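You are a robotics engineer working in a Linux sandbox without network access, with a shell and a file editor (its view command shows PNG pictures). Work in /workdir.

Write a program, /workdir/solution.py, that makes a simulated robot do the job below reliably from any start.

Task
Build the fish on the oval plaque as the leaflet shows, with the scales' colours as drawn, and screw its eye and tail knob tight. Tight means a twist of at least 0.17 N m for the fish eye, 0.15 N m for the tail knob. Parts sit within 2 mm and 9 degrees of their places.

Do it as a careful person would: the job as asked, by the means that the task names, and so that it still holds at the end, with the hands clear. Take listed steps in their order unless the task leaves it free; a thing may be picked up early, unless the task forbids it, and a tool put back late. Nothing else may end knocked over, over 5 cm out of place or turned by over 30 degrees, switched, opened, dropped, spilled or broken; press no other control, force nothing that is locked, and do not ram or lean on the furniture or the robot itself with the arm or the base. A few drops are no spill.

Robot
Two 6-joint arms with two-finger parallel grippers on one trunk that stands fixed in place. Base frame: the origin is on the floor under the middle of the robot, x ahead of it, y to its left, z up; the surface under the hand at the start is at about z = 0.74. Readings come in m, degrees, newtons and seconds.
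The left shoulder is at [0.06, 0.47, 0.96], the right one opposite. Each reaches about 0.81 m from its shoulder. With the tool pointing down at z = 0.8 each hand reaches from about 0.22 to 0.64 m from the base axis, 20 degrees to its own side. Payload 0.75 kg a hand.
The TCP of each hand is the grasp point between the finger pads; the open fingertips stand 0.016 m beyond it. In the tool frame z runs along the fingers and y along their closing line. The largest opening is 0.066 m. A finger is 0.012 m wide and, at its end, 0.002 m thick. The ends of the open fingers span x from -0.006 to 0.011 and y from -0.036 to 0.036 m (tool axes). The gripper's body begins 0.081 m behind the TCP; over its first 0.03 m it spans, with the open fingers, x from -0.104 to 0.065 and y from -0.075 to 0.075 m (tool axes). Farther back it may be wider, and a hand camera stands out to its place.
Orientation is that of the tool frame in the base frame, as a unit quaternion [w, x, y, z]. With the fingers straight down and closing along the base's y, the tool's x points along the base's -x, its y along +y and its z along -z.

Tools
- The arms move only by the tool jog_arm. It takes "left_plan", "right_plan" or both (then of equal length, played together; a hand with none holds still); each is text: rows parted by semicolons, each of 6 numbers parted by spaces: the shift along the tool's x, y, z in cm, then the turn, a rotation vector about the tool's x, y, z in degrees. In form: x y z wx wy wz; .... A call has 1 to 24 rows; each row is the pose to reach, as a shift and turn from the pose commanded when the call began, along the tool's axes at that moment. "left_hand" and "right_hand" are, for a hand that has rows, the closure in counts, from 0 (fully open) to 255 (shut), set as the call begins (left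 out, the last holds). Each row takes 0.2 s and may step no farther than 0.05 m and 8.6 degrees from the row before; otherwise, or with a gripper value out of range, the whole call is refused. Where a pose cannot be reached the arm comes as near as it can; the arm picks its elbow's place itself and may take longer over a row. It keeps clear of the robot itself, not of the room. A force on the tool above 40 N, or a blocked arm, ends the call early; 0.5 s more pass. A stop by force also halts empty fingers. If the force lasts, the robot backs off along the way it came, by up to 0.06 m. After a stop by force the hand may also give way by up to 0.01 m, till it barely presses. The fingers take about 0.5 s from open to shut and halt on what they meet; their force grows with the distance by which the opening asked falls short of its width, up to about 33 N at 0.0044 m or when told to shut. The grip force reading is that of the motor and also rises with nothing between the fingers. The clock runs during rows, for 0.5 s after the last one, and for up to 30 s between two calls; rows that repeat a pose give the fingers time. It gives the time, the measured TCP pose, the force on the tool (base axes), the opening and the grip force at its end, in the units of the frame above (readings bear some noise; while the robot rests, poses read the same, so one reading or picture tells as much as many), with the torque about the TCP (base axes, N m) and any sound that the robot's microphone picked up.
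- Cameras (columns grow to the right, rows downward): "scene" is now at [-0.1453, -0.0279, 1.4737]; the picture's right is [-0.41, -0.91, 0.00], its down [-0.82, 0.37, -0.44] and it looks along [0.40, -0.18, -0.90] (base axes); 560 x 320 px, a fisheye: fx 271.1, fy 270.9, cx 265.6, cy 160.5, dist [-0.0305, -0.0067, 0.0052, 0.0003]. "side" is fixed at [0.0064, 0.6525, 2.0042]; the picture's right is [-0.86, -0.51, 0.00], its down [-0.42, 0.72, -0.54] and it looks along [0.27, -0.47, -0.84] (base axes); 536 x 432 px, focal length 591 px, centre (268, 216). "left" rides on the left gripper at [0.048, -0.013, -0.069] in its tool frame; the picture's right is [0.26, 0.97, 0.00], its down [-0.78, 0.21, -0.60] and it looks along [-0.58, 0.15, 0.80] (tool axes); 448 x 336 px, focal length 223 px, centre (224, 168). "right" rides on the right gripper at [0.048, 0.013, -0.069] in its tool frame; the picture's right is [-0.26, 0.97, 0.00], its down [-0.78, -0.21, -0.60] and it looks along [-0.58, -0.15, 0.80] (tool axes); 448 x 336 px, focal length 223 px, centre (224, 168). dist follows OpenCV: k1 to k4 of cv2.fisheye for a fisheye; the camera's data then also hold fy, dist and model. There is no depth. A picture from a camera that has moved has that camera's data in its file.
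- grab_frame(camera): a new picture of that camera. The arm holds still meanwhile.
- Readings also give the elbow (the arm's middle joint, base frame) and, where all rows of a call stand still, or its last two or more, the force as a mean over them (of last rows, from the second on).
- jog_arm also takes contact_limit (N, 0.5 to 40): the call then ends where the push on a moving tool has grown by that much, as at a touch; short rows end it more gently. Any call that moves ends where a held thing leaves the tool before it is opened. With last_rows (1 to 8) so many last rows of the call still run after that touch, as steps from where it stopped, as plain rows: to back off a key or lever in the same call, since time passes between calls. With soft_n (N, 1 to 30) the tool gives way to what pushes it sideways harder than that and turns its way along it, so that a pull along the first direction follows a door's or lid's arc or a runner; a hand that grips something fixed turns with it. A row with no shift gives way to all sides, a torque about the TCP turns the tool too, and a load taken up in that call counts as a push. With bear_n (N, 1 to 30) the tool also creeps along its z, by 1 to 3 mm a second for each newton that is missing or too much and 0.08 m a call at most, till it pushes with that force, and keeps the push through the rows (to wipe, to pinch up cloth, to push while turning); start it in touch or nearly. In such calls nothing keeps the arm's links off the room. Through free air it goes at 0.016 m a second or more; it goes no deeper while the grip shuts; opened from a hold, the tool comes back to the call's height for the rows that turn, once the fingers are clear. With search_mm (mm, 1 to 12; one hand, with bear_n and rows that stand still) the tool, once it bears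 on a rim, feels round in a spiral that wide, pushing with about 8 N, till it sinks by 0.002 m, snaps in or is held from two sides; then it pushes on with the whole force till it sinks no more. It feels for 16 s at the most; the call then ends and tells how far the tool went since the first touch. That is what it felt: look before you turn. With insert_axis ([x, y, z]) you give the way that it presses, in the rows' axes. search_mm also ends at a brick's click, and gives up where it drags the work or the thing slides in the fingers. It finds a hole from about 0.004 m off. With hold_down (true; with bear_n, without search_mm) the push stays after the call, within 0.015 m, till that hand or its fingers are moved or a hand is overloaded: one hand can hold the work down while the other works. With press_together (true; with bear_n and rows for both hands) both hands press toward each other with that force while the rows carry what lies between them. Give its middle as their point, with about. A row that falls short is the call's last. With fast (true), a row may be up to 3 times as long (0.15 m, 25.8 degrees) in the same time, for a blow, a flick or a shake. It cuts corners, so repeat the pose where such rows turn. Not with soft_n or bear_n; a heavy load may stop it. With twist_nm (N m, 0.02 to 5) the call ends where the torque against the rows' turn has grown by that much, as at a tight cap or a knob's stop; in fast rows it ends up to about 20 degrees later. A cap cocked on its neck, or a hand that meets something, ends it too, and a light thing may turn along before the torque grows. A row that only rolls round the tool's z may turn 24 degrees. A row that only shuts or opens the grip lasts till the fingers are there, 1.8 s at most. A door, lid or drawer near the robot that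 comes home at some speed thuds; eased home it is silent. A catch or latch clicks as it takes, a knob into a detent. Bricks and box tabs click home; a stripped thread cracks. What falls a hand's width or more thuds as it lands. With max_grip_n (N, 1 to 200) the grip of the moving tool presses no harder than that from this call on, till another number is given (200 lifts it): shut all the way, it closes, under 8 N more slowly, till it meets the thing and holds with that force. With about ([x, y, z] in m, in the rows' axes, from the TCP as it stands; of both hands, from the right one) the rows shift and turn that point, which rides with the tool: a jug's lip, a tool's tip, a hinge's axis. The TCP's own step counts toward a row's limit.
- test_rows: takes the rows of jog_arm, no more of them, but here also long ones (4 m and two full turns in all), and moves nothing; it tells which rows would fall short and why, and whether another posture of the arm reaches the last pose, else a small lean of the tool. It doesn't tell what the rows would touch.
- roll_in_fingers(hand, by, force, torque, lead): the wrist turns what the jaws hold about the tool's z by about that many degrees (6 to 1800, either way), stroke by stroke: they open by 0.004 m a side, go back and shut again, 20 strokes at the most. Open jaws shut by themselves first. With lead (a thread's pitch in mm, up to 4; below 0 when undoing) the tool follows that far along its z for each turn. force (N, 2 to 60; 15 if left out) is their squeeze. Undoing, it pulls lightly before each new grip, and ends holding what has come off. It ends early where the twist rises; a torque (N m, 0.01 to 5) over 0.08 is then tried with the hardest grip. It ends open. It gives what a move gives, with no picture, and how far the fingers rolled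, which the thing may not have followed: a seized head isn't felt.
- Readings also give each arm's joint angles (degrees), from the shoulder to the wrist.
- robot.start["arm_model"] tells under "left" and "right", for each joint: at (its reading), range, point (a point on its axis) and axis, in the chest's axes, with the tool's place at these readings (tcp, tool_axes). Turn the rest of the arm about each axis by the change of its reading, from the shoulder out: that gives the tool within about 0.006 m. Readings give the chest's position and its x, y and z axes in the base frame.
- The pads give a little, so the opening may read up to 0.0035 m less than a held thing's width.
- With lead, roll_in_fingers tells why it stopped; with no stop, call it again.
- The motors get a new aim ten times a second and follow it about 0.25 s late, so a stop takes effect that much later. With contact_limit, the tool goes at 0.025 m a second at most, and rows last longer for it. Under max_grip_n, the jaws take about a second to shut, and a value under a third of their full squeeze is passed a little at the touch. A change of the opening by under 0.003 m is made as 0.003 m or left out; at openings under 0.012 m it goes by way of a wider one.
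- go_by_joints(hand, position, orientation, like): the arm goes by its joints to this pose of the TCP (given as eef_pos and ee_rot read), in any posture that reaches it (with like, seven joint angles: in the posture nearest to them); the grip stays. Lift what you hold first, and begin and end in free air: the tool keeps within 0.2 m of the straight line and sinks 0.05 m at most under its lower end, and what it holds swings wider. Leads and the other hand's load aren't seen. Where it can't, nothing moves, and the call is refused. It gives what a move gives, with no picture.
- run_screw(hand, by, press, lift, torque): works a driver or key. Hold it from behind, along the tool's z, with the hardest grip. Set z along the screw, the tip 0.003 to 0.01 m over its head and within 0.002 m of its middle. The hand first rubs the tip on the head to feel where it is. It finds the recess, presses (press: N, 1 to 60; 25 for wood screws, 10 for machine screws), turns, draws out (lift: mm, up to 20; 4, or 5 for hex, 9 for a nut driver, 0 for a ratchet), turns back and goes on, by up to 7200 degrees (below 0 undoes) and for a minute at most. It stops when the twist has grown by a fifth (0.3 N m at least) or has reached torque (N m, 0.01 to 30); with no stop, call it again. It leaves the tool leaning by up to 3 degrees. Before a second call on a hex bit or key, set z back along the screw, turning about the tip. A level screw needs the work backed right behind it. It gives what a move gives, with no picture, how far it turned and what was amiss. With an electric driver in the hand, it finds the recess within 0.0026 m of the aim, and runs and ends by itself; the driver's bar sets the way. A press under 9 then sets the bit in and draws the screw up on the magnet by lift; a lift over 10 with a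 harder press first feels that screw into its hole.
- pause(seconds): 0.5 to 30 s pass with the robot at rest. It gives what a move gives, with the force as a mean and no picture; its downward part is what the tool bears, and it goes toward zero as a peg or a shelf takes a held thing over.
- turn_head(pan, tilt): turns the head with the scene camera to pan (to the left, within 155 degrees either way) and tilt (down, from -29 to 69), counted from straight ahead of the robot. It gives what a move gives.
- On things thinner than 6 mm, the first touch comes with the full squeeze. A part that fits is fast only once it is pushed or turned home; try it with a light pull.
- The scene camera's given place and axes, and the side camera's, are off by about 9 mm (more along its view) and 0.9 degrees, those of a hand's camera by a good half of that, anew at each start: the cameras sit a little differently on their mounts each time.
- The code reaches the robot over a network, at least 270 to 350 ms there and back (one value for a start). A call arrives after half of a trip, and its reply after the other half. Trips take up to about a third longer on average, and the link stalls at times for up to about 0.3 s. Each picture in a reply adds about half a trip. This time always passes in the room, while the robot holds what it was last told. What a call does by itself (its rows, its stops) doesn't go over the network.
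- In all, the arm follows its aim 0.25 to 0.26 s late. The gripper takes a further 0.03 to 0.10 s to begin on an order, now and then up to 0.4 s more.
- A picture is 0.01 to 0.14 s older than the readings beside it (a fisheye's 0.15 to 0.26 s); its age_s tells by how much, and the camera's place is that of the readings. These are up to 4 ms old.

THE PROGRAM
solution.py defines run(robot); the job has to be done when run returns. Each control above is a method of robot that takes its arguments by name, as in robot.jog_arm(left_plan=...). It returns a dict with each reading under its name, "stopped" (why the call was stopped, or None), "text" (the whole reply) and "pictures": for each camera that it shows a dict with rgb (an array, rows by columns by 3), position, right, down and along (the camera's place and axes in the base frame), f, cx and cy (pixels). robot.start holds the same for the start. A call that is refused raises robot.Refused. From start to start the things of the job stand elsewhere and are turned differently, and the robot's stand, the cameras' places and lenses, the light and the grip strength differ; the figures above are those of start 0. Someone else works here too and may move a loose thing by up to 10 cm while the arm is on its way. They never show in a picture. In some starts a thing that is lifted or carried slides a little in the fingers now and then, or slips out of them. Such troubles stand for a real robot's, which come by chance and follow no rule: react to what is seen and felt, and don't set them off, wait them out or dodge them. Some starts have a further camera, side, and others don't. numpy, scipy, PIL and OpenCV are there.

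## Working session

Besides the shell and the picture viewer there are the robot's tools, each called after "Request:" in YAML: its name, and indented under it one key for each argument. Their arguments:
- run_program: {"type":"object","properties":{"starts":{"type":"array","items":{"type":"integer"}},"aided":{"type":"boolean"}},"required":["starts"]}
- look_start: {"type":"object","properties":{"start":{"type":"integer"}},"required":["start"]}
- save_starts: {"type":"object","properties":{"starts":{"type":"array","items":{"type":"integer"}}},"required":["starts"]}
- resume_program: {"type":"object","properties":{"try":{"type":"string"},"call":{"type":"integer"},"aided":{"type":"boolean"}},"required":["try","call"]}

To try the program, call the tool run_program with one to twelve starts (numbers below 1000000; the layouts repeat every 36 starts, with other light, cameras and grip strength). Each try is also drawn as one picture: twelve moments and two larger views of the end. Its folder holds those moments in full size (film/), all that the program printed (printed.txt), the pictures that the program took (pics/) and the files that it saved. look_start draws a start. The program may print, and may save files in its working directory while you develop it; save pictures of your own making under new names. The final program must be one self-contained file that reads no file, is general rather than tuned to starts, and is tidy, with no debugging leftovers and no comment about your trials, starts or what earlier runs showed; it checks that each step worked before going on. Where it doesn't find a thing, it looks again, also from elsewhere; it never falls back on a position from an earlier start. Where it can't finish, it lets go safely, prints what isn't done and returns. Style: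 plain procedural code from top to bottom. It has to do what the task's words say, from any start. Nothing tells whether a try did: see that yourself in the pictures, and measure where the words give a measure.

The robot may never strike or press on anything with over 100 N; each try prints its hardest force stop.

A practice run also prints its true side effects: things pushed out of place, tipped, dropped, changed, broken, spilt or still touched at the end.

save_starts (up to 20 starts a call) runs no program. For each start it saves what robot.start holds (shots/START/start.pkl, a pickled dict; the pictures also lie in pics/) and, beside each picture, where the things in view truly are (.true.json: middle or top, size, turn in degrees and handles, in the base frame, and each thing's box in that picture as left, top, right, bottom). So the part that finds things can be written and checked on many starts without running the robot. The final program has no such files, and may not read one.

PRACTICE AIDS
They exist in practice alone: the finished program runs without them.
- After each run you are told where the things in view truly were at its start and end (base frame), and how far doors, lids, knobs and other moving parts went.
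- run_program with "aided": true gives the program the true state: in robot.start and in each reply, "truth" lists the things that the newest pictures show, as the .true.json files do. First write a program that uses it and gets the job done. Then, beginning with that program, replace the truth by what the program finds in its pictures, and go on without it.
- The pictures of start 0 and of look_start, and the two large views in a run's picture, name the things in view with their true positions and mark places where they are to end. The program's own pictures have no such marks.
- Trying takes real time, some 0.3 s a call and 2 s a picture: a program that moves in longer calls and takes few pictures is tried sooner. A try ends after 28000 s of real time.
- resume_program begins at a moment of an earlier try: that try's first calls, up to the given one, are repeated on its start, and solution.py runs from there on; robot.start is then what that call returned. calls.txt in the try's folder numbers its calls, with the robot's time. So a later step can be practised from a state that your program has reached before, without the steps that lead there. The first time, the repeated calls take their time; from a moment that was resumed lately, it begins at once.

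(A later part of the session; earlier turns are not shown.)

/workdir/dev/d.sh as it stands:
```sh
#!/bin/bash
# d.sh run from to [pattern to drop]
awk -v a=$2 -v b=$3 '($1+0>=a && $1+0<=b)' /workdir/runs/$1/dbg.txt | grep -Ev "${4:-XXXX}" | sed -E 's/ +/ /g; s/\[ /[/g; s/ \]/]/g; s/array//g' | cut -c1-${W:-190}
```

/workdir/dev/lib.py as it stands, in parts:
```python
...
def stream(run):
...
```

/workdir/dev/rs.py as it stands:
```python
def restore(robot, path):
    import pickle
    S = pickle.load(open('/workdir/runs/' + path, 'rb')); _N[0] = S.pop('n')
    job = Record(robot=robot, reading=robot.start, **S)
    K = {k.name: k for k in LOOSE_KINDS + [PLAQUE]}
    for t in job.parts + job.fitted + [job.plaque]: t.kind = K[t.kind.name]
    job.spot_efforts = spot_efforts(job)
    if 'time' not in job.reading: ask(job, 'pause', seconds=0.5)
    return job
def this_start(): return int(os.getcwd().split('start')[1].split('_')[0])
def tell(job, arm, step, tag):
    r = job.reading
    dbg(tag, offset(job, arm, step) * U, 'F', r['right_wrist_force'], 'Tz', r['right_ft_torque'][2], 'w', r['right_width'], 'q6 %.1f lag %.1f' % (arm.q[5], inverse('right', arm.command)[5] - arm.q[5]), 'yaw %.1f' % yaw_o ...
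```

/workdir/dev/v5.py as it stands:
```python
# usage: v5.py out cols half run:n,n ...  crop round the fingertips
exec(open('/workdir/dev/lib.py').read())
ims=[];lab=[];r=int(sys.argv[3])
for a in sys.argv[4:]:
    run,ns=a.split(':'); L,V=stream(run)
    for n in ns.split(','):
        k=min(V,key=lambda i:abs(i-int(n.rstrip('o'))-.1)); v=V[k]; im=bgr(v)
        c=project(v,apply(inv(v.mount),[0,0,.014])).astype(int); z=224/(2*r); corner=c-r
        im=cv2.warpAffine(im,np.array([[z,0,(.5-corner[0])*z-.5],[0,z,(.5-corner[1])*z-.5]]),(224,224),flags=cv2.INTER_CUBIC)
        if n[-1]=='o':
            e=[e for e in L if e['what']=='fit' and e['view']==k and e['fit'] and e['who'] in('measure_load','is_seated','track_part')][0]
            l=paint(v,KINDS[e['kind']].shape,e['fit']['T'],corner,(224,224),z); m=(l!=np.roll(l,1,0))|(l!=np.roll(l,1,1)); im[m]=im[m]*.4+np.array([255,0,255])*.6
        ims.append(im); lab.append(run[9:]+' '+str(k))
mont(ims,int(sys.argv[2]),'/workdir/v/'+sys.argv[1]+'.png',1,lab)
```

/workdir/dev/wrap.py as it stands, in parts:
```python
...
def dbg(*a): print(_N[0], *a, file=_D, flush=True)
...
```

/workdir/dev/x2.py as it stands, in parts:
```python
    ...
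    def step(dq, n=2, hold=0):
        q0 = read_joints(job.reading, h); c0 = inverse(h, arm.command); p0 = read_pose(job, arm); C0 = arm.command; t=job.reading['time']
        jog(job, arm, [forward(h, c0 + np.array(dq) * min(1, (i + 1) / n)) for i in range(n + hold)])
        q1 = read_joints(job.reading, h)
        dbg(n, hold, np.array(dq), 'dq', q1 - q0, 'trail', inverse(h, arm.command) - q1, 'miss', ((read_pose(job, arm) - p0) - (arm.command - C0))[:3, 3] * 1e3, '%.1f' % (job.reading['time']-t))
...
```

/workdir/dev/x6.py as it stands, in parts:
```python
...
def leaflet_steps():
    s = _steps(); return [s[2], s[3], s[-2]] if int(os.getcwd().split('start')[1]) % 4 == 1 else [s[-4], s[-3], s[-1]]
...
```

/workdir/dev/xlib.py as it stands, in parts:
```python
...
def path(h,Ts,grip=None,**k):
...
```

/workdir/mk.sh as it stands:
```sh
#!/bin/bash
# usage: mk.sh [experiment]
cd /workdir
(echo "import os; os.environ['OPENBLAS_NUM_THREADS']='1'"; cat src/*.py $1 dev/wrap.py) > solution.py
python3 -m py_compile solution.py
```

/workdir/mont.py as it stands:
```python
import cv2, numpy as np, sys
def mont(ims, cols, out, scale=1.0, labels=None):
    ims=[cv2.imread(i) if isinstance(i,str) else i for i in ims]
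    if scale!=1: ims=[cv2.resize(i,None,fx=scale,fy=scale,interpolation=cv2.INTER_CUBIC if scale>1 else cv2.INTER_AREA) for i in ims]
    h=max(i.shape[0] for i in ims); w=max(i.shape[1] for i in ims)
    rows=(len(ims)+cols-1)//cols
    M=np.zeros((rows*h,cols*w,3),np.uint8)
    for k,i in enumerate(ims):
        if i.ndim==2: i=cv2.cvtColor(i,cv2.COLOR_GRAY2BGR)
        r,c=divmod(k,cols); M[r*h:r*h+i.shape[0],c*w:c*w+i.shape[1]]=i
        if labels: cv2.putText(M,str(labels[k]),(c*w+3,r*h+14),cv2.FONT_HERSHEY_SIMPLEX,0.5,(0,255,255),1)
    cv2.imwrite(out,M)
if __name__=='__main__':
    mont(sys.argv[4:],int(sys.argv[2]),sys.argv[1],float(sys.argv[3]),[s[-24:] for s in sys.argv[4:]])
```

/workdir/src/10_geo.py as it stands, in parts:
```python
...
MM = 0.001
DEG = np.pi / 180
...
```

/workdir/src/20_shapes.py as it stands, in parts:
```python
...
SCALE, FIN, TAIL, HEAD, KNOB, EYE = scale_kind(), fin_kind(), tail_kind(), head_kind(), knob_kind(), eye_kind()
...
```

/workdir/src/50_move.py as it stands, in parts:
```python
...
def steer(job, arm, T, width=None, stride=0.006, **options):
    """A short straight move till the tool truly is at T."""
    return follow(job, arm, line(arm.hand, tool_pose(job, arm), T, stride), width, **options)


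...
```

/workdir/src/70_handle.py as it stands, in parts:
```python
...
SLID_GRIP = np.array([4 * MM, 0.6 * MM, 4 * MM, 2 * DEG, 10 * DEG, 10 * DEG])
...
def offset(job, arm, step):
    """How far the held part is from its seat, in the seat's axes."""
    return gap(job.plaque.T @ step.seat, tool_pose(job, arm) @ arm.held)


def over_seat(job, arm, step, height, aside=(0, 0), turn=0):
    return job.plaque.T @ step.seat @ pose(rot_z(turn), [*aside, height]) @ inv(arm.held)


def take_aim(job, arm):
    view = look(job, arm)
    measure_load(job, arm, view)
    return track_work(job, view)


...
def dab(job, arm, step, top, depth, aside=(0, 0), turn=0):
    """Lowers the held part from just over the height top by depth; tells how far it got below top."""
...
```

```bash
cd /workdir && for s in 016_start11 017_start5; do echo "--- $s"; W=150 dev/d.sh $s 45 999 'fit |sighted|aim |STOPPED roll|^[0-9]+ $|dab ' | grep -v "set down\|grip" ; done
```

```text
--- 016_start11
117 DABBED [-0.38 1.19 7.16 0.34 0.32 -0.06] F [-6.3, -2.1, 13.5] Tz -0.03 w 0.0225 q6 -141.7 lag -0.0 yaw -96.0 190.7
118 looked [0.12 0.82 6.71 0.16 -0.05 0.33] F [-6.3, -2.1, 13.5] Tz -0.03 w 0.0225 q6 -141.5 lag -0.2 yaw -96.0 190.7
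119 STROKE [-0.13 -0.31 4.23 0.16 3.28 79.25] F [-1.4, -0.5, 7.0] Tz 0.1 w 0.0227 q6 139.0 lag 1.0 yaw -96.0 197.8
120 looked [-0.5 -0.23 5.09 -0.61 1.59 78.56] F [-1.4, -0.5, 7.0] Tz 0.1 w 0.0227 q6 139.6 lag 0.4 yaw -96.0 197.8
124 HEIGHT [0.08 0.37 5.22 0.61 -0.5 0.13] 0.5832738343111379
124 back [-0.44 0.73 3.9 -1.9 0.04 0.] F [4.0, 1.5, -2.0] Tz 0.01 w 0.0365 q6 -139.5 lag -0.5 yaw -96.0 205.2
126 shut [0.16 1. 5.65 0.14 -0.05 -0.57] F [6.8, 3.6, -0.3] Tz -0.08 w 0.023 q6 -137.1 lag -0.5 yaw -96.0 209.2
127 STROKE [0.24 -1.74 4.64 -0.13 0.09 83.08] F [1.6, 1.5, -2.9] Tz 0.02 w 0.0225 q6 139.3 lag 0.7 yaw -96.0 214.8
128 looked [-0.44 0.05 4.91 0.96 -0.24 83.11] F [1.6, 1.5, -2.9] Tz 0.02 w 0.0225 q6 139.7 lag 0.3 yaw -96.2 214.8
132 HEIGHT [0.24 0.41 4.74 0.91 -0.5 0.02] 0.5722441872715265
132 back [-1.21 0.75 4.78 0.36 -0.24 -0.] F [3.1, 1.9, -1.3] Tz 0.03 w 0.0365 q6 -139.7 lag -0.3 yaw -96.4 222.4
134 shut [-0.24 1.26 4.59 0.37 0.24 -0.11] F [2.6, 1.9, 5.5] Tz 0.0 w 0.0229 q6 -140.5 lag -0.2 yaw -96.4 226.5
135 STROKE [0.09 -1.02 3.58 -0.06 0.14 79.69] F [1.9, 2.1, -0.3] Tz -0.03 w 0.0225 q6 139.8 lag 0.2 yaw -96.4 232.2
136 looked [-0.55 0.34 4.14 1.29 -0.05 79.9] F [1.9, 2.1, -0.3] Tz -0.03 w 0.0225 q6 140.2 lag -0.2 yaw -96.6 232.2
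140 HEIGHT [0.2 0.55 3.89 0.6 -0.59 0.03] 0.5419759139422902
140 back [-1.26 1.4 3.46 0.46 -0.15 -0.] F [3.0, 1.2, -1.7] Tz 0.07 w 0.0365 q6 -139.7 lag -0.3 yaw -96.8 239.8
142 shut [-0.23 0.2 3.62 0.14 0.11 0.2] F [2.8, 2.5, 0.7] Tz 0.01 w 0.0238 q6 -140.6 lag 0.1 yaw -96.8 244.1
143 STROKE [0.72 -2.67 2.95 -0.43 0.34 79.74] F [3.1, 2.0, 0.0] Tz -0.01 w 0.0225 q6 139.7 lag 0.3 yaw -96.8 249.7
144 looked [-0.28 -0.08 3.34 0.52 -0.26 80.52] F [3.1, 2.0, 0.0] Tz -0.01 w 0.0225 q6 140.1 lag -0.1 yaw -97.1 249.7
148 HEIGHT [0.29 0.41 3.3 0.6 -0.61 0.01] 0.5579313576198526
148 back [-0.39 0.84 2.94 -0.03 -0.38 0.] F [1.0, 0.1, -1.0] Tz -0.04 w 0.0365 q6 -139.1 lag -0.9 yaw -97.4 257.5
150 shut [-0.04 0.79 3.1 0.27 0.15 0.03] F [4.4, 2.1, -1.7] Tz 0.05 w 0.0232 q6 -139.7 lag -0.1 yaw -97.4 261.6
151 STROKE [0.02 -2.01 2.28 -0.08 0.38 80.86] F [1.4, 2.1, -1.4] Tz 0.06 w 0.0225 q6 139.2 lag 0.8 yaw -97.4 267.3
152 looked [-0.79 0.12 3.02 1.44 0.37 81.32] F [1.4, 2.1, -1.4] Tz 0.06 w 0.0225 q6 139.5 lag 0.5 yaw -97.6 267.3
156 HEIGHT [0.02 -0.1 2.32 1.64 -0.18 0.06] 0.5630140571551543
156 back [-1.54 0.04 1.9 0.18 0.05 0.] F [2.2, 1.5, -1.0] Tz 0.01 w 0.0365 q6 -139.7 lag -0.3 yaw -97.8 275.1
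158 shut [-0.05 0.81 2.42 0.26 0.13 -0.31] F [-0.2, -0.1, 0.3] Tz -0.06 w 0.0232 q6 -139.7 lag -0.5 yaw -97.8 279.5
159 STROKE [-1.4 -1.96 1.49 -0.19 0.31 80.91] F [-1.3, 1.3, 0.0] Tz 0.08 w 0.0223 q6 139.1 lag 0.9 yaw -97.8 285.6
160 looked [-0.82 0.31 2.23 0.85 -0.17 81.34] F [-1.3, 1.3, 0.0] Tz 0.08 w 0.0223 q6 139.4 lag 0.6 yaw -98.4 285.6
164 HEIGHT [0.12 0.11 1.33 1.05 -0.57 -0.18] 0.5732894744457595
164 back [-2.88 1.25 1.29 0.24 -0.02 0.] F [3.7, 1.2, -1.0] Tz -0.01 w 0.0364 q6 -139.5 lag -0.5 yaw -98.4 293.5
166 shut [-0.44 0.45 0.93 0.12 0.09 0.13] F [5.3, 3.1, -0.2] Tz 0.08 w 0.023 q6 -140.2 lag -0.0 yaw -98.4 297.7
167 STROKE [-0.47 -1.56 0.12 0.03 0.13 80.57] F [4.1, 3.3, 0.1] Tz 0.06 w 0.0225 q6 139.5 lag 0.5 yaw -98.4 303.4
168 looked [-0.67 0.26 1.18 1.08 0.04 82.07] F [4.1, 3.3, 0.1] Tz 0.06 w 0.0225 q6 139.8 lag 0.2 yaw -98.8 303.4
172 HEIGHT [0.17 0.06 1.14 1.54 -0.25 -0.07] 0.5600886142423406
172 back [-1.13 0.03 -0.07 0.31 -0.17 -0.] F [2.5, 1.7, -0.8] Tz 0.07 w 0.0365 q6 -139.9 lag -0.1 yaw -98.9 311.2
174 shut [0.12 0.03 0.62 0.15 0.01 0.13] F [1.2, 0.4, -0.6] Tz 0.0 w 0.0234 q6 -140.6 lag -0.1 yaw -98.9 315.5
175 STROKE [0.18 -1.77 0.22 -0.34 0.02 80.9] F [3.0, 1.6, 0.0] Tz 0.15 w 0.0223 q6 138.8 lag 1.2 yaw -98.9 321.1
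176 looked [-0.62 0.17 0.44 0.63 0.32 80.77] F [3.0, 1.6, 0.0] Tz 0.15 w 0.0223 q6 139.6 lag 0.4 yaw -99.3 321.1
180 HEIGHT [0.17 0.39 0.19 0.55 -0.41 0.05] 0.571101403974643
180 back [-1.39 0.49 0.15 0.07 -0.48 -0.] F [-0.5, -0.5, -0.9] Tz 0.06 w 0.0364 q6 -139.6 lag -0.4 yaw -99.4 328.9
182 shut [-0.4 0.38 0.09 0.04 0.03 -0.32] F [4.6, 2.6, -1.4] Tz 0.03 w 0.0234 q6 -140.2 lag -0.5 yaw -99.4 333.1
183 STOPPED jog_arm stopped in row 6 (right hand): the torque grew by the amount asked; the commanded pose is now the measured one
183 low a turn about the tool's z of: [260.0, -80.0]
183 STROKE [4.04 2.17 0.17 0.23 -0.17 -51.77] F [-0.9, -0.5, -0.3] Tz -0.14 w 0.0216 q6 -89.1 lag -51.6 yaw -99.4 335.9
184 pause [4.13 2.3 0.08 0.28 -0.2 -51.68] F [1.0, -1.5, 0.4] Tz -0.12 w 0.0214 q6 -89.1 lag -51.6 yaw -99.4 337.2
185 SLID
185 looked [3.27 2.13 3.13 6.78 -1.79 -53.16] F [1.0, -1.5, 0.4] Tz -0.12 w 0.0214 q6 -89.0 lag -51.7 yaw -99.3 337.2
189 HEIGHT [-0.12 0.43 -0.03 0.98 0.29 0.01] 0.5914070128184232
189 back [4.53 4.12 0.35 0.34 -0.61 -0.] F [1.6, 0.0, 0.1] Tz 0.0 w 0.0364 q6 -139.7 lag -0.3 yaw -99.5 342.9
191 shut [-0.07 1.2 1.04 0.21 -0.02 0.08] F [5.2, 2.1, -0.2] Tz 0.0 w 0.0238 q6 -139.9 lag -0.2 yaw -99.5 346.9
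192 creep [-0.08 1.21 1.05 0.23 -0.01 0.08] F [3.5, -0.2, 0.4] Tz 0.26 w 0.0238 q6 -139.9 lag 1.3 yaw -99.5 348.1
193 creep [-0.02 1.33 1.05 0.28 0.02 -0.73] F [5.5, 2.0, 0.1] Tz 0.4 w 0.0239 q6 -139.1 lag 2.0 yaw -99.5 349.4
194 creep [0.03 1.54 1.05 0.3 0.03 -2.15] F [5.9, 0.6, 0.0] Tz 0.4 w 0.0239 q6 -137.7 lag 2.1 yaw -99.5 350.7
195 creep [-0.07 1.82 0.85 0.31 0.14 -3.8] F [5.7, 0.5, -0.5] Tz 0.37 w 0.0239 q6 -136.2 lag 2.1 yaw -99.5 351.9
196 creep [0.04 2.15 0.95 0.39 0.2 -5.54] F [5.8, 0.9, 0.8] Tz 0.31 w 0.0239 q6 -134.5 lag 1.9 yaw -99.5 353.2
197 creep [0.43 2.62 0.84 0.46 0.26 -7.64] F [7.9, 1.4, 0.0] Tz 0.24 w 0.0239 q6 -132.5 lag 1.4 yaw -99.5 354.5
198 creep [0.75 2.96 0.84 0.46 0.28 -9.53] F [0.4, -1.6, 0.6] Tz 0.08 w 0.0236 q6 -130.7 lag 1.1 yaw -99.5 355.8
199 creep [0.83 2.65 0.84 0.47 0.13 -10.38] F [4.0, -0.6, 0.1] Tz 0.24 w 0.0236 q6 -129.6 lag 1.5 yaw -99.5 357.1
200 looked [0.7 1.94 1.63 3.41 0.07 -10.63] F [4.0, -0.6, 0.1] Tz 0.24 w 0.0236 q6 -129.3 lag 1.2 yaw -99.5 357.1
205 RESULT eye [-0.03 2.27 1.63 4.2 1.12 0.39] 0.7430765326769143 None
--- 017_start5
128 SLID
133 DABBED [-0.89 -0.7 3.12 0.15 0.26 -0.07] F [-1.4, -1.7, 4.0] Tz 0.04 w 0.0194 q6 -131.4 lag -0.1 yaw -92.4 217.2
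134 looked [-0.77 0.48 3.54 -0.09 0.33 -0.09] F [-1.4, -1.7, 4.0] Tz 0.04 w 0.0194 q6 -131.4 lag -0.2 yaw -92.4 217.2
135 STROKE [-1.32 -0.21 2.32 0.91 5.17 88.87] F [-4.3, -4.1, 2.3] Tz 0.04 w 0.0197 q6 139.5 lag 0.5 yaw -92.4 224.1
136 looked [-1.4 -0.66 2.23 0.93 5.24 88.85] F [-4.3, -4.1, 2.3] Tz 0.04 w 0.0197 q6 139.6 lag 0.4 yaw -92.4 224.1
140 HEIGHT [-0.24 0.05 3.11 0.82 -0.45 -0.22] 0.4888470475830987
140 back [0.61 -0.81 1.19 -3.36 0.73 0.] F [-2.9, -2.1, -1.0] Tz 0.02 w 0.0337 q6 -139.9 lag -0.1 yaw -92.4 231.7
142 shut [-0.4 0.84 2.15 0.28 0.26 0.09] F [10.5, 9.6, 0.0] Tz -0.04 w 0.0199 q6 -137.5 lag 0.3 yaw -92.4 236.2
143 STROKE [-0.9 -1.36 2.12 0.18 -0.11 83.18] F [4.9, 5.4, -2.9] Tz 0.01 w 0.0196 q6 139.7 lag 0.3 yaw -92.4 242.1
144 looked [-1.04 -0.21 1.96 0.37 -0.18 82.8] F [4.9, 5.4, -2.9] Tz 0.01 w 0.0196 q6 139.9 lag 0.1 yaw -92.2 242.1
148 HEIGHT [-0.07 0.17 2.28 0.84 -0.42 -0.12] 0.5081336028023364
148 back [-0.46 0.49 2.25 0.47 0.01 0.] F [0.2, 0.8, -0.6] Tz 0.03 w 0.0335 q6 -139.9 lag -0.1 yaw -91.9 249.4
150 shut [-0.81 0.17 2.39 0.12 0.2 0.15] F [-6.6, -7.9, 1.4] Tz -0.03 w 0.0206 q6 -140.3 lag -0.0 yaw -91.9 253.8
151 STROKE [-2.13 -0.19 2.32 0.08 0.15 80.34] F [-1.7, -0.3, 1.4] Tz 0.01 w 0.0196 q6 139.6 lag 0.4 yaw -91.9 259.4
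152 looked [-2.04 0.06 2.66 0.02 -0.1 80.16] F [-1.7, -0.3, 1.4] Tz 0.01 w 0.0196 q6 139.8 lag 0.2 yaw -91.8 259.4
156 HEIGHT [-0.15 0.08 1.63 0.82 -0.87 0.04] 0.5289688642546727
156 back [-1.75 0.56 1.63 0.05 0.2 -0.] F [2.8, 2.6, -1.0] Tz 0.01 w 0.0335 q6 -139.6 lag -0.4 yaw -91.6 266.7
158 shut [0.34 -1.07 -0.87 -0.09 -0.1 0.32] F [4.3, 4.7, -1.2] Tz -0.04 w 0.0206 q6 -139.9 lag 0.1 yaw -91.6 271.1
159 STROKE [2.05 -2.5 -1.33 -0.61 -0.32 81.19] F [4.8, 3.7, -0.5] Tz 0.05 w 0.0206 q6 139.4 lag 0.6 yaw -91.6 276.8
160 looked [1.01 -0.48 -1.25 -0.25 -0.32 80.86] F [4.8, 3.7, -0.5] Tz 0.05 w 0.0206 q6 139.5 lag 0.5 yaw -91.5 276.8
164 HEIGHT [0.1 0.25 1.54 0.48 -0.32 0.05] 0.516956190217402
164 back [0.56 0.98 -1.14 0.05 -0.16 0.] F [4.5, 5.0, -1.9] Tz 0.0 w 0.0335 q6 -139.7 lag -0.3 yaw -91.0 284.3
166 shut [0.24 -0.12 0.27 -0.13 -0.14 -0.01] F [9.7, 10.4, -2.1] Tz 0.0 w 0.0207 q6 -139.7 lag -0.2 yaw -91.0 289.0
167 STROKE [1.52 -2.8 0.22 -0.65 -0.1 81.03] F [4.2, 4.7, -2.1] Tz 0.0 w 0.0207 q6 139.4 lag 0.6 yaw -91.0 294.7
168 looked [0.76 -0.91 0.76 -0.26 -0.37 80.82] F [4.2, 4.7, -2.1] Tz 0.0 w 0.0207 q6 139.4 lag 0.6 yaw -90.8 294.7
172 HEIGHT [0.05 -0.03 1.03 1.24 -0.56 -0.08] 0.5179302722580272
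172 back [0.43 0. 0.85 -0.1 -0.42 -0.] F [-2.6, -2.7, -1.9] Tz 0.03 w 0.0338 q6 -140.0 lag -0.0 yaw -90.3 302.2
174 shut [-0.38 -0.02 -0.06 0.24 0.27 0.19] F [7.6, 8.2, 0.2] Tz 0.04 w 0.0206 q6 -140.3 lag 0.0 yaw -90.3 306.2
175 STROKE [-0.01 -3.21 -0.57 -0.32 0.12 80.28] F [1.7, 3.6, -3.0] Tz -0.02 w 0.0206 q6 139.7 lag 0.3 yaw -90.3 311.9
176 looked [-0.12 -0.76 -0.33 -0.03 0.02 79.79] F [1.7, 3.6, -3.0] Tz -0.02 w 0.0206 q6 139.8 lag 0.2 yaw -90.1 311.9
180 HEIGHT [-0. -0.16 0.44 1. -0.42 0.] 0.5424103393162263
180 back [-0.51 -0.09 0.08 0.05 -0.01 -0.] F [0.7, -0.1, -0.5] Tz 0.04 w 0.0337 q6 -139.9 lag -0.1 yaw -89.6 319.6
182 shut [-0.67 -0.13 0.25 -0.04 0.02 0.16] F [3.2, 1.9, -0.8] Tz 0.01 w 0.0196 q6 -140.1 lag 0.0 yaw -89.6 323.6
183 STROKE [-0.95 -1.14 -0.12 -0.28 0.3 80.54] F [7.1, 8.0, 1.9] Tz 0.08 w 0.0194 q6 139.4 lag 0.6 yaw -89.6 329.4
184 looked [-0.67 -0.52 0.2 -0.14 0.6 80.33] F [7.1, 8.0, 1.9] Tz 0.08 w 0.0194 q6 139.5 lag 0.5 yaw -89.6 329.4
188 HEIGHT [-0.08 0.15 -0.02 0.58 -0.58 0.07] 0.5528364126732715
188 back [-0.05 -0.16 0.43 -0.13 -0.02 -0.] F [-1.8, -2.9, -0.9] Tz 0.0 w 0.0333 q6 -139.9 lag -0.1 yaw -89.4 337.0
190 shut [-0.14 1.02 0.14 0.23 0.11 0.05] F [6.9, 7.4, 0.5] Tz -0.01 w 0.0197 q6 -139.9 lag 0.1 yaw -89.4 341.0
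191 STOPPED jog_arm stopped in row 24 (right hand): the torque grew by the amount asked; the commanded pose is now the measured one
191 allow a turn about the tool's z of: [50.0, -290.0]
191 STROKE [-1.86 -1.69 0.1 -0.03 0.06 99.95] F [-5.1, -5.1, 0.7] Tz -0.14 w 0.0196 q6 120.4 lag -260.2 yaw -89.4 347.3
192 pause [-1.86 -1.59 0.1 -0.02 0.06 100.14] F [-4.5, -5.7, -0.4] Tz -0.09 w 0.0196 q6 120.2 lag -260.0 yaw -89.4 348.6
193 looked [-1.94 -1.07 -0.28 0.12 0.12 100.38] F [-4.5, -5.7, -0.4] Tz -0.09 w 0.0196 q6 120.1 lag -259.9 yaw -89.5 348.6
197 HEIGHT [0.08 0.13 -0.57 0.79 -1.07 0.01] 0.5202563181626823
197 back [-2.42 -0.27 0.06 0.17 0.26 -0.] F [1.0, 2.0, -2.4] Tz 0.08 w 0.0335 q6 -139.8 lag -0.2 yaw -89.4 356.2
199 shut [0.45 -1.07 -1.37 -0.04 -0.09 0.2] F [6.0, 6.7, -0.5] Tz -0.02 w 0.0206 q6 -140.1 lag -0.0 yaw -89.4 360.4
200 creep [0.67 -1.39 -1.38 -0.11 -0.16 0.21] F [3.0, 4.3, -1.1] Tz 0.22 w 0.0206 q6 -140.1 lag 1.5 yaw -89.4 361.6
201 creep [1.23 -1.94 -1.29 -0.24 -0.31 -0.39] F [5.5, 7.1, 0.0] Tz 0.35 w 0.0206 q6 -139.5 lag 2.4 yaw -89.4 362.9
202 creep [1.22 -1.74 -1.29 -0.19 -0.27 -1.6] F [7.2, 7.2, 0.0] Tz 0.35 w 0.0207 q6 -138.3 lag 2.7 yaw -89.4 364.1
203 creep [1.57 -2.3 -1.2 -0.31 -0.4 -3.89] F [-0.9, -1.6, 0.0] Tz 0.25 w 0.0207 q6 -136.0 lag 1.9 yaw -89.4 365.4
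204 creep [1.67 -2.2 -1.2 -0.28 -0.38 -4.9] F [5.4, 7.1, -0.5] Tz 0.36 w 0.0207 q6 -135.0 lag 2.4 yaw -89.4 366.7
205 creep [1.67 -2.22 -1.2 -0.25 -0.37 -6.6] F [3.3, 2.7, -0.2] Tz 0.3 w 0.0207 q6 -133.3 lag 2.2 yaw -89.4 367.9
206 creep [1.57 -2.25 -1.11 -0.3 -0.31 -8.26] F [2.2, 2.3, 0.5] Tz 0.33 w 0.0207 q6 -131.7 lag 2.1 yaw -89.4 369.2
207 creep [1.68 -2.05 -1.1 -0.2 -0.33 -10.01] F [6.5, 6.3, -0.9] Tz 0.25 w 0.0209 q6 -129.9 lag 1.8 yaw -89.4 370.5
208 looked [-0.08 -0.4 -0.73 0.26 -0.2 -10.06] F [6.5, 6.3, -0.9] Tz 0.25 w 0.0209 q6 -129.8 lag 1.6 yaw -89.4 370.5
213 RESULT tail knob [1.08 1.8 1.43 -1.41 -1.64 0.14] 0.48374615837287127 None
```

```bash
cd /workdir && cat > /tmp/a.py <<'EOF'
exec(open('/workdir/dev/lib.py').read())
import re
from collections import Counter
C=Counter();S=Counter()
for run in sorted(os.listdir('runs')):
    if not os.path.exists('runs/%s/log.bin'%run) or run<'012': continue
    L,V=stream(run)
    for e in L:
        if e['what']=='call':
            C.update(e['r'].keys())
            for l in e['r']['text'].split('\n'):
                if re.search('sound|click|thud|crack|heard|micro',l): S[run,e['n'],l[:100]]+=1
            if run=='016_start11' and e['n']==183: print(e['r']['text'][:900])
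print(C);print(list(S))
EOF
python3 /tmp/a.py; python3 dev/v5.py a 6 55 016_start11:180,185,189,200,205,205o 017_start5:188,193,197,208,213,213o
```

```text
time: 335.9
left_eef_pos: [0.3573, 0.4702, 0.8961]
left_ee_rot: [-0.005, -0.001, 1.0, 0.0]
left_wrist_force: [0.9, -0.9, 0.2]
left_ft_torque: [0.01, -0.01, 0.02]
left_width: 0.0661
left_gripper_force: 0.0
left_joint angles: [0.0, -1.8, 0.0, 125.4, 0.0, 57.1, 0.1]
left_elbow: [0.11, 0.47, 1.262]
right_eef_pos: [0.3679, -0.3227, 0.7973]
right_ee_rot: [0.004, 0.839, -0.545, -0.006]
right_wrist_force: [-0.9, -0.5, -0.3]
right_ft_torque: [0.02, 0.1, -0.14]
right_width: 0.0216
right_gripper_force: 23.1
right_joint angles: [25.4, 18.2, 0.0, 121.6, 0.5, 40.9, -89.1]
right_elbow: [0.1961, -0.4057, 1.2261]
right joints allow a turn about the tool's z of: [260.0, -80.0]
chest position: [-0.0, -0.0001, 0.9599]
chest axes: [[1.0, 0.0, -0.0001], [0.0, 1.0, 0.0], [0.0001, 0.0, 1.0]]
head pan, tilt: [-17.3, 62.9]
stopped in row 6 (right hand): the torque grew by the amount asked; the commanded pose is n
Counter({'stopped': 3312, 'text': 3312, 'truth': 3312, 'time': 2063, 'left_eef_pos': 2063, 'left_ee_rot': 2063, 'left_wrist_force': 2063, 'left_ft_torque': 2063, 'left_width': 2063, 'left_gripper_force': 2063, 'left_joint angles': 2063, 'left_elbow': 2063, 'right_eef_pos': 2063, 'right_ee_rot': 2063, 'right_wrist_force': 2063, 'right_ft_torque': 2063, 'right_width': 2063, 'right_gripper_force': 2063, 'right_joint angles': 2063, 'right_elbow': 2063, 'chest position': 2063, 'chest axes': 2063, 'head pan, tilt': 2063, "right joints allow a turn about the tool's z of": 1384, 'taken': 1249, 'left_mean force': 277, 'right_mean force': 277, 'stops so far': 175, "left joints allow a turn about the tool's z of": 91, 'fingers rolled': 29, 'strokes':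 29, 'right hand out of reach, approached as far as the arm can': 10, 'the right tool went since the first touch': 8, 'stopped in row 4 (right hand)': 5, 'heard': 2, 'stopped in row 1 (right hand)': 1, 'stopped in row 5 (right hand)': 1, 'stopped in row 7 (right hand)': 1, 'stopped in row 9 (left hand)': 1, 'stopped in row 6 (right hand)': 1, 'stopped in row 24 (right hand)': 1})
[('012_start9', 151, 'heard: thud'), ('014_start5', 137, 'heard: thud')]
```

View /workdir/v/a.png

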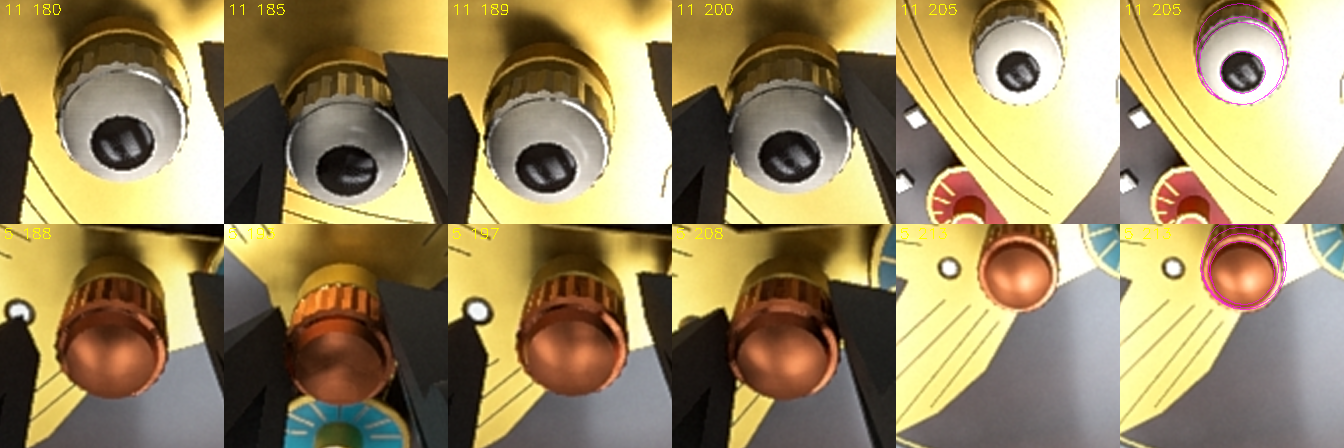

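```bash
cd /workdir && cat > dev/x8.py <<'EOF'
def run(robot):
    s = this_start()
    job = restore(robot, {5: '015_start5/lined_125.pkl', 13: '015_start13/lined_104.pkl', 11: '015_start11/lined_109.pkl', 2: '015_start2/lined_147.pkl'}[s])
    arm = job.arms['right']; part = arm.load; step = leaflet_steps()[-2 if part.kind is KNOB else -1]
    SLID_GRIP[3:] = np.array([1, 2, 3]) * DEG
    for a in ((0, 0), (0, 1.5), (0, -1.5), (1.5, 0), (-1.5, 0), (0, 2.5), (0, -2.5), (2.5, 0), (-2.5, 0), (0, 4), (0, -4), (4, 0), (-4, 0), (0, 0)):
        steer(job, arm, over_seat(job, arm, step, step.entry + 0.008), stride=0.004)
        steer(job, arm, over_seat(job, arm, step, step.entry + 0.004, np.array(a) * MM), stride=0.004)
        take_aim(job, arm); o = offset(job, arm, step) * U
        dab(job, arm, step, step.entry, 0.007, np.array(a) * MM); d = offset(job, arm, step) * U
        take_aim(job, arm); dbg('TRY', a, 'hover', o[:3], 'dab', d[:3], 'look', offset(job, arm, step) * U, job.reading['right_wrist_force'], arm.held[:3, 3] * 1e3)
EOF
cat dev/rs.py dev/x8.py > /tmp/x.py; ./mk.sh /tmp/x.py
```

```text
(no output)
```

Request:
resume_program:
  try: "015_start11"
  call: 109

```text
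start 11: the program ran to its end; ended at 276 s after 70 calls; force stops 0; side effects: fish eye is still touched; picture: runs/018_start11/film.png
truly, at the start (base frame, m): oval plaque middle [0.38, -0.209, 0.764], turned -96.0 degrees; fish tail middle [0.631, -0.652, 0.748], turned 78.0 degrees; fish fin middle [0.492, -0.657, 0.749], turned -138.0 degrees; fish fin middle [0.385, -0.667, 0.749], turned 97.0 degrees; teal fish scale middle [0.51, 0.101, 0.75], turned 40.0 degrees; red fish scale middle [0.618, 0.3, 0.75], turned 157.0 degrees; red fish scale middle [0.695, 0.133, 0.75], turned 97.0 degrees; white fish scale middle [0.391, 0.025, 0.751], turned -116.0 degrees; teal fish scale middle [0.617, 0.06, 0.75], turned 62.0 degrees; white fish scale middle [0.572, -0.241, 0.75], turned -42.0 degrees; teal fish scale middle [0.31, 0.214, 0.75], turned -46.0 degrees; red fish scale middle [0.282, 0.103, 0.75], turned -58.0 degrees; red fish scale middle [0.432, 0.285, 0.75], turned -74.0 degrees; teal fish scale middle [0.419, 0.094, 0.75], turned 102.0 degrees; red fish scale middle [0.514, 0.196, 0.75], turned 133.0 degrees; white fish scale middle [0.426, 0.177, 0.75], turned 84.0 degrees
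truly, at the end (base frame, m): oval plaque middle [0.375, -0.213, 0.764], turned -98.0 degrees; fish tail middle [0.631, -0.652, 0.748], turned 78.0 degrees; fish fin middle [0.492, -0.657, 0.749], turned -138.0 degrees; fish fin middle [0.385, -0.667, 0.749], turned 97.0 degrees; teal fish scale middle [0.51, 0.101, 0.75], turned 40.0 degrees; red fish scale middle [0.618, 0.3, 0.75], turned 157.0 degrees; red fish scale middle [0.695, 0.133, 0.75], turned 97.0 degrees; white fish scale middle [0.391, 0.025, 0.751], turned -116.0 degrees; teal fish scale middle [0.617, 0.06, 0.75], turned 62.0 degrees; white fish scale middle [0.572, -0.241, 0.75], turned -42.0 degrees; teal fish scale middle [0.31, 0.214, 0.75], turned -46.0 degrees; red fish scale middle [0.282, 0.103, 0.75], turned -58.0 degrees; red fish scale middle [0.432, 0.285, 0.75], turned -74.0 degrees; teal fish scale middle [0.419, 0.094, 0.75], turned 102.0 degrees; red fish scale middle [0.514, 0.196, 0.75], turned 133.0 degrees; white fish scale middle [0.426, 0.177, 0.75], turned 84.0 degrees
real 202 s, cpu 22 s
```

Request:
resume_program:
  try: "015_start5"
  call: 125

```text
start 5: the program ran to its end; ended at 307 s after 70 calls; force stops 0; side effects: fish knob is still touched; picture: runs/019_start5/film.png
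truly, at the start (base frame, m): oval plaque middle [0.418, -0.151, 0.764], turned -92.0 degrees; fish tail middle [0.434, -0.461, 0.748], turned -87.0 degrees; fish fin middle [0.584, -0.498, 0.749], turned 173.0 degrees; fish fin middle [0.431, -0.598, 0.749], turned 165.0 degrees; teal fish scale middle [0.32, 0.185, 0.75], turned 152.0 degrees; red fish scale middle [0.592, 0.073, 0.75], turned 179.0 degrees; red fish scale middle [0.232, 0.148, 0.751], turned -143.0 degrees; white fish scale middle [0.221, 0.299, 0.75], turned 108.0 degrees; teal fish scale middle [0.447, 0.16, 0.75], turned -168.0 degrees; white fish scale middle [0.337, 0.414, 0.75], turned 140.0 degrees; teal fish scale middle [0.617, 0.163, 0.75], turned 35.0 degrees; red fish scale middle [0.349, 0.114, 0.75], turned -92.0 degrees; red fish scale middle [0.328, 0.339, 0.75], turned 88.0 degrees; teal fish scale middle [0.446, 0.088, 0.75], turned 163.0 degrees; red fish scale middle [0.528, 0.146, 0.75], turned -17.0 degrees; white fish scale middle [0.415, 0.286, 0.75], turned 17.0 degrees
truly, at the end (base frame, m): oval plaque middle [0.413, -0.155, 0.764], turned -90.0 degrees; fish tail middle [0.412, -0.06, 0.764], turned -90.0 degrees; fish fin middle [0.584, -0.498, 0.749], turned 173.0 degrees; fish fin middle [0.431, -0.598, 0.749], turned 165.0 degrees; teal fish scale middle [0.32, 0.185, 0.75], turned 152.0 degrees; red fish scale middle [0.592, 0.073, 0.75], turned 179.0 degrees; red fish scale middle [0.232, 0.148, 0.751], turned -143.0 degrees; white fish scale middle [0.221, 0.299, 0.75], turned 108.0 degrees; teal fish scale middle [0.447, 0.16, 0.75], turned -168.0 degrees; white fish scale middle [0.337, 0.414, 0.75], turned 140.0 degrees; teal fish scale middle [0.617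, 0.163, 0.75], turned 35.0 degrees; red fish scale middle [0.349, 0.114, 0.75], turned -92.0 degrees; red fish scale middle [0.328, 0.339, 0.75], turned 88.0 degrees; teal fish scale middle [0.413, -0.124, 0.766], turned -89.0 degrees; red fish scale middle [0.528, 0.146, 0.75], turned -17.0 degrees; white fish scale middle [0.415, 0.286, 0.75], turned 17.0 degrees
real 236 s, cpu 28 s
```

```bash
cd /workdir && for s in 018_start11 019_start5; do echo "--- $s"; W=170 dev/d.sh $s 45 999 'fit |dab \[.*\] 0 ' ; done
```

```text
--- 018_start11
114 TRY (0, 0) hover [-0.13 0.21 13.72] dab [-0.36 -0.06 7.36] look [-0.36 -0.45 7.18 0.03 -0.11 -0.08] [-3.9, -1.9, 16.8] [0.62 0.18 17.84]
119 TRY (0, 1.5) hover [-1.89 4.23 14.64] dab [-0.88 4.31 9.92] look [-0.94 6.52 8.26 -0.31 0.64 0.54] [-2.4, -1.4, 18.2] [-1.15 -0.11 19.12]
122 SLID
124 TRY (0, -1.5) hover [0.89 0.12 14.34] dab [-0.25 0.68 8.51] look [0.21 1.38 5.22 -0.33 0.15 0.53] [-3.3, -2.0, 18.5] [-0.74 -0.23 19.35]
127 SLID
129 SLID
129 TRY (1.5, 0) hover [1.46 -1.95 15.73] dab [1.41 2.85 9.55] look [1.12 1.47 10.79 -3.84 0.26 -0.53] [-4.6, -3.3, 21.0] [2.43 0.24 15.62]
134 TRY (-1.5, 0) hover [-0.77 0.71 14.52] dab [-2.7 2.63 10.2] look [-2.93 2.84 10.49 -0.29 0.34 0.73] [-5.7, -2.6, 21.8] [2.37 0.32 15.05]
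139 SLID
139 TRY (0, 2.5) hover [0.03 2.12 13.63] dab [-1.46 5.22 10.03] look [-1.86 5.21 10.07 -1.04 0.65 -0.91] [-5.9, -1.8, 19.2] [2.34 0.28 14.93]
144 TRY (0, -2.5) hover [0.51 -2.28 14.08] dab [0.18 -1.55 6.93] look [-0.28 -1.34 6.85 0.67 -0.33 1.09] [-3.7, 0.3, 15.7] [2.81 0.19 14.37]
149 TRY (2.5, 0) hover [2.21 0.83 13.7] dab [1.45 2.83 10.26] look [0.99 4.45 10.29 -0.02 0.45 0.73] [-6.2, -2.7, 20.6] [2.14 0.09 14.45]
154 TRY (-2.5, 0) hover [-2.77 1.27 14.52] dab [-3.63 2.67 10.19] look [-3.91 2.94 10.27 1.46 -0.12 1.56] [-8.2, -3.7, 22.5] [1.98 0.16 14.19]
159 TRY (0, 4) hover [-0.08 4.31 14.59] dab [-0.23 5.92 9.44] look [-0.45 6.34 8.92 0.56 0.39 0.01] [-6.6, -3.7, 18.0] [1.91 0.15 14.37]
164 TRY (0, -4) hover [0.88 -2.79 14.64] dab [0.5 -0.06 7.03] look [-0.16 -1.05 7.42 -1.06 0.77 -0.36] [-1.1, -1.0, 10.6] [1.86 0.18 13.12]
169 TRY (4, 0) hover [3.76 -0.36 13.45] dab [3.07 1.98 8.99] look [1.58 3.89 8.88 1.14 0.77 0.61] [-5.0, -3.3, 18.7] [2.21 0.23 13.57]
174 SLID
174 TRY (-4, 0) hover [-3.42 2.23 14.78] dab [-5.65 4.25 9.16] look [-5.57 6.38 7.87 -0.87 -0.34 1.14] [-0.9, -1.2, 16.3] [-0.99 -0.09 14.04]
179 SLID
179 TRY (0, 0) hover [0.59 0.82 13.49] dab [0.05 1.42 5.73] look [-0.23 -0.84 7.31 0.03 0.09 0.92] [0.2, -0.2, 7.7] [0.93 0.17 11.57]
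--- 019_start5
130 TRY (0, 0) hover [0.56 0.37 14.89] dab [-0.22 -0.31 3.78] look [-0.08 -0.25 4.01 -0.29 -0.05 0.25] [-1.4, -2.5, 4.0] [0.09 -0.12 18.82]
135 TRY (0, 1.5) hover [-1.67 3.96 14.99] dab [-1.57 2.55 9.15] look [-1.6 2.56 9.16 0.08 0.35 -0.55] [1.3, 0.8, 13.7] [0.2 -0.08 18.94]
140 TRY (0, -1.5) hover [0.86 -0.17 14.04] dab [0.4 -0.74 3.76] look [0.24 -0.69 3.81 0.24 0.01 -0.35] [-4.4, -4.6, 5.5] [-0.01 -0.14 19.]
145 TRY (1.5, 0) hover [1.24 -0.98 12.7] dab [0.3 0.95 9.14] look [0.44 0.67 9.2 0.19 0.25 -0.67] [-6.6, -6.9, 10.2] [0.15 -0.11 18.95]
150 TRY (-1.5, 0) hover [-1.18 2.16 15.59] dab [-1.56 0.8 9.34] look [-1.86 0.72 9.28 0.04 0.17 -0.44] [-3.9, -5.1, 12.0] [0.17 -0.09 18.89]
155 TRY (0, 2.5) hover [-0.45 3.22 14.45] dab [-1.01 2.8 8.99] look [-0.99 2.66 9.05 0.02 0.39 0.05] [1.3, 1.7, 12.3] [0.17 -0.1 18.89]
160 TRY (0, -2.5) hover [-0.53 -1.68 15.97] dab [0.44 -1.56 4.13] look [0.48 -1.23 4.18 -0.01 0.05 -0.11] [1.5, 1.0, 6.0] [0.18 -0.14 18.77]
165 TRY (2.5, 0) hover [1.28 1.25 13.92] dab [1.1 0.9 9.27] look [1.17 1.14 9.34 0.25 0.41 -0.12] [-0.9, 0.1, 13.0] [0.17 -0.12 18.89]
170 TRY (-2.5, 0) hover [-2.29 0.42 14.25] dab [-3.92 0.56 9.26] look [-3.9 0.57 9.45 0.28 0.43 -0.28] [0.2, 0.1, 10.7] [0.13 -0.09 18.86]
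173 SLID
175 TRY (0, 4) hover [0.48 5.52 15.78] dab [0.65 8.42 10.75] look [0.54 9.17 10.93 -0.12 0.57 -0.51] [0.7, -1.8, 15.4] [-2.67 -0.58 17.34]
180 SLID
180 TRY (0, -4) hover [0.68 -4.31 14.02] dab [-1.66 -3.88 10.27] look [-1.66 -5.19 8.02 -0.15 0.45 -0.32] [-7.2, -6.9, 11.8] [-0.06 -0.45 19.82]
185 TRY (4, 0) hover [4.34 -0.48 13.06] dab [4.5 0.51 8.03] look [4.51 0.28 8.2 0.02 0.03 -0.04] [-5.9, -5.5, 10.2] [0.13 -0.46 19.81]
190 TRY (-4, 0) hover [-2.96 0.85 14.04] dab [-3.9 1.15 7.99] look [-3.92 1.17 8.25 0.3 0.25 0.09] [-5.4, -6.5, 9.0] [0.22 -0.42 19.64]
195 TRY (0, 0) hover [-0.91 -0.65 15.05] dab [-0.8 1.54 7.98] look [-0.56 1.82 8.2 0.39 0.27 -0.35] [1.7, 0.4, 11.4] [0.16 -0.44 19.7]
```

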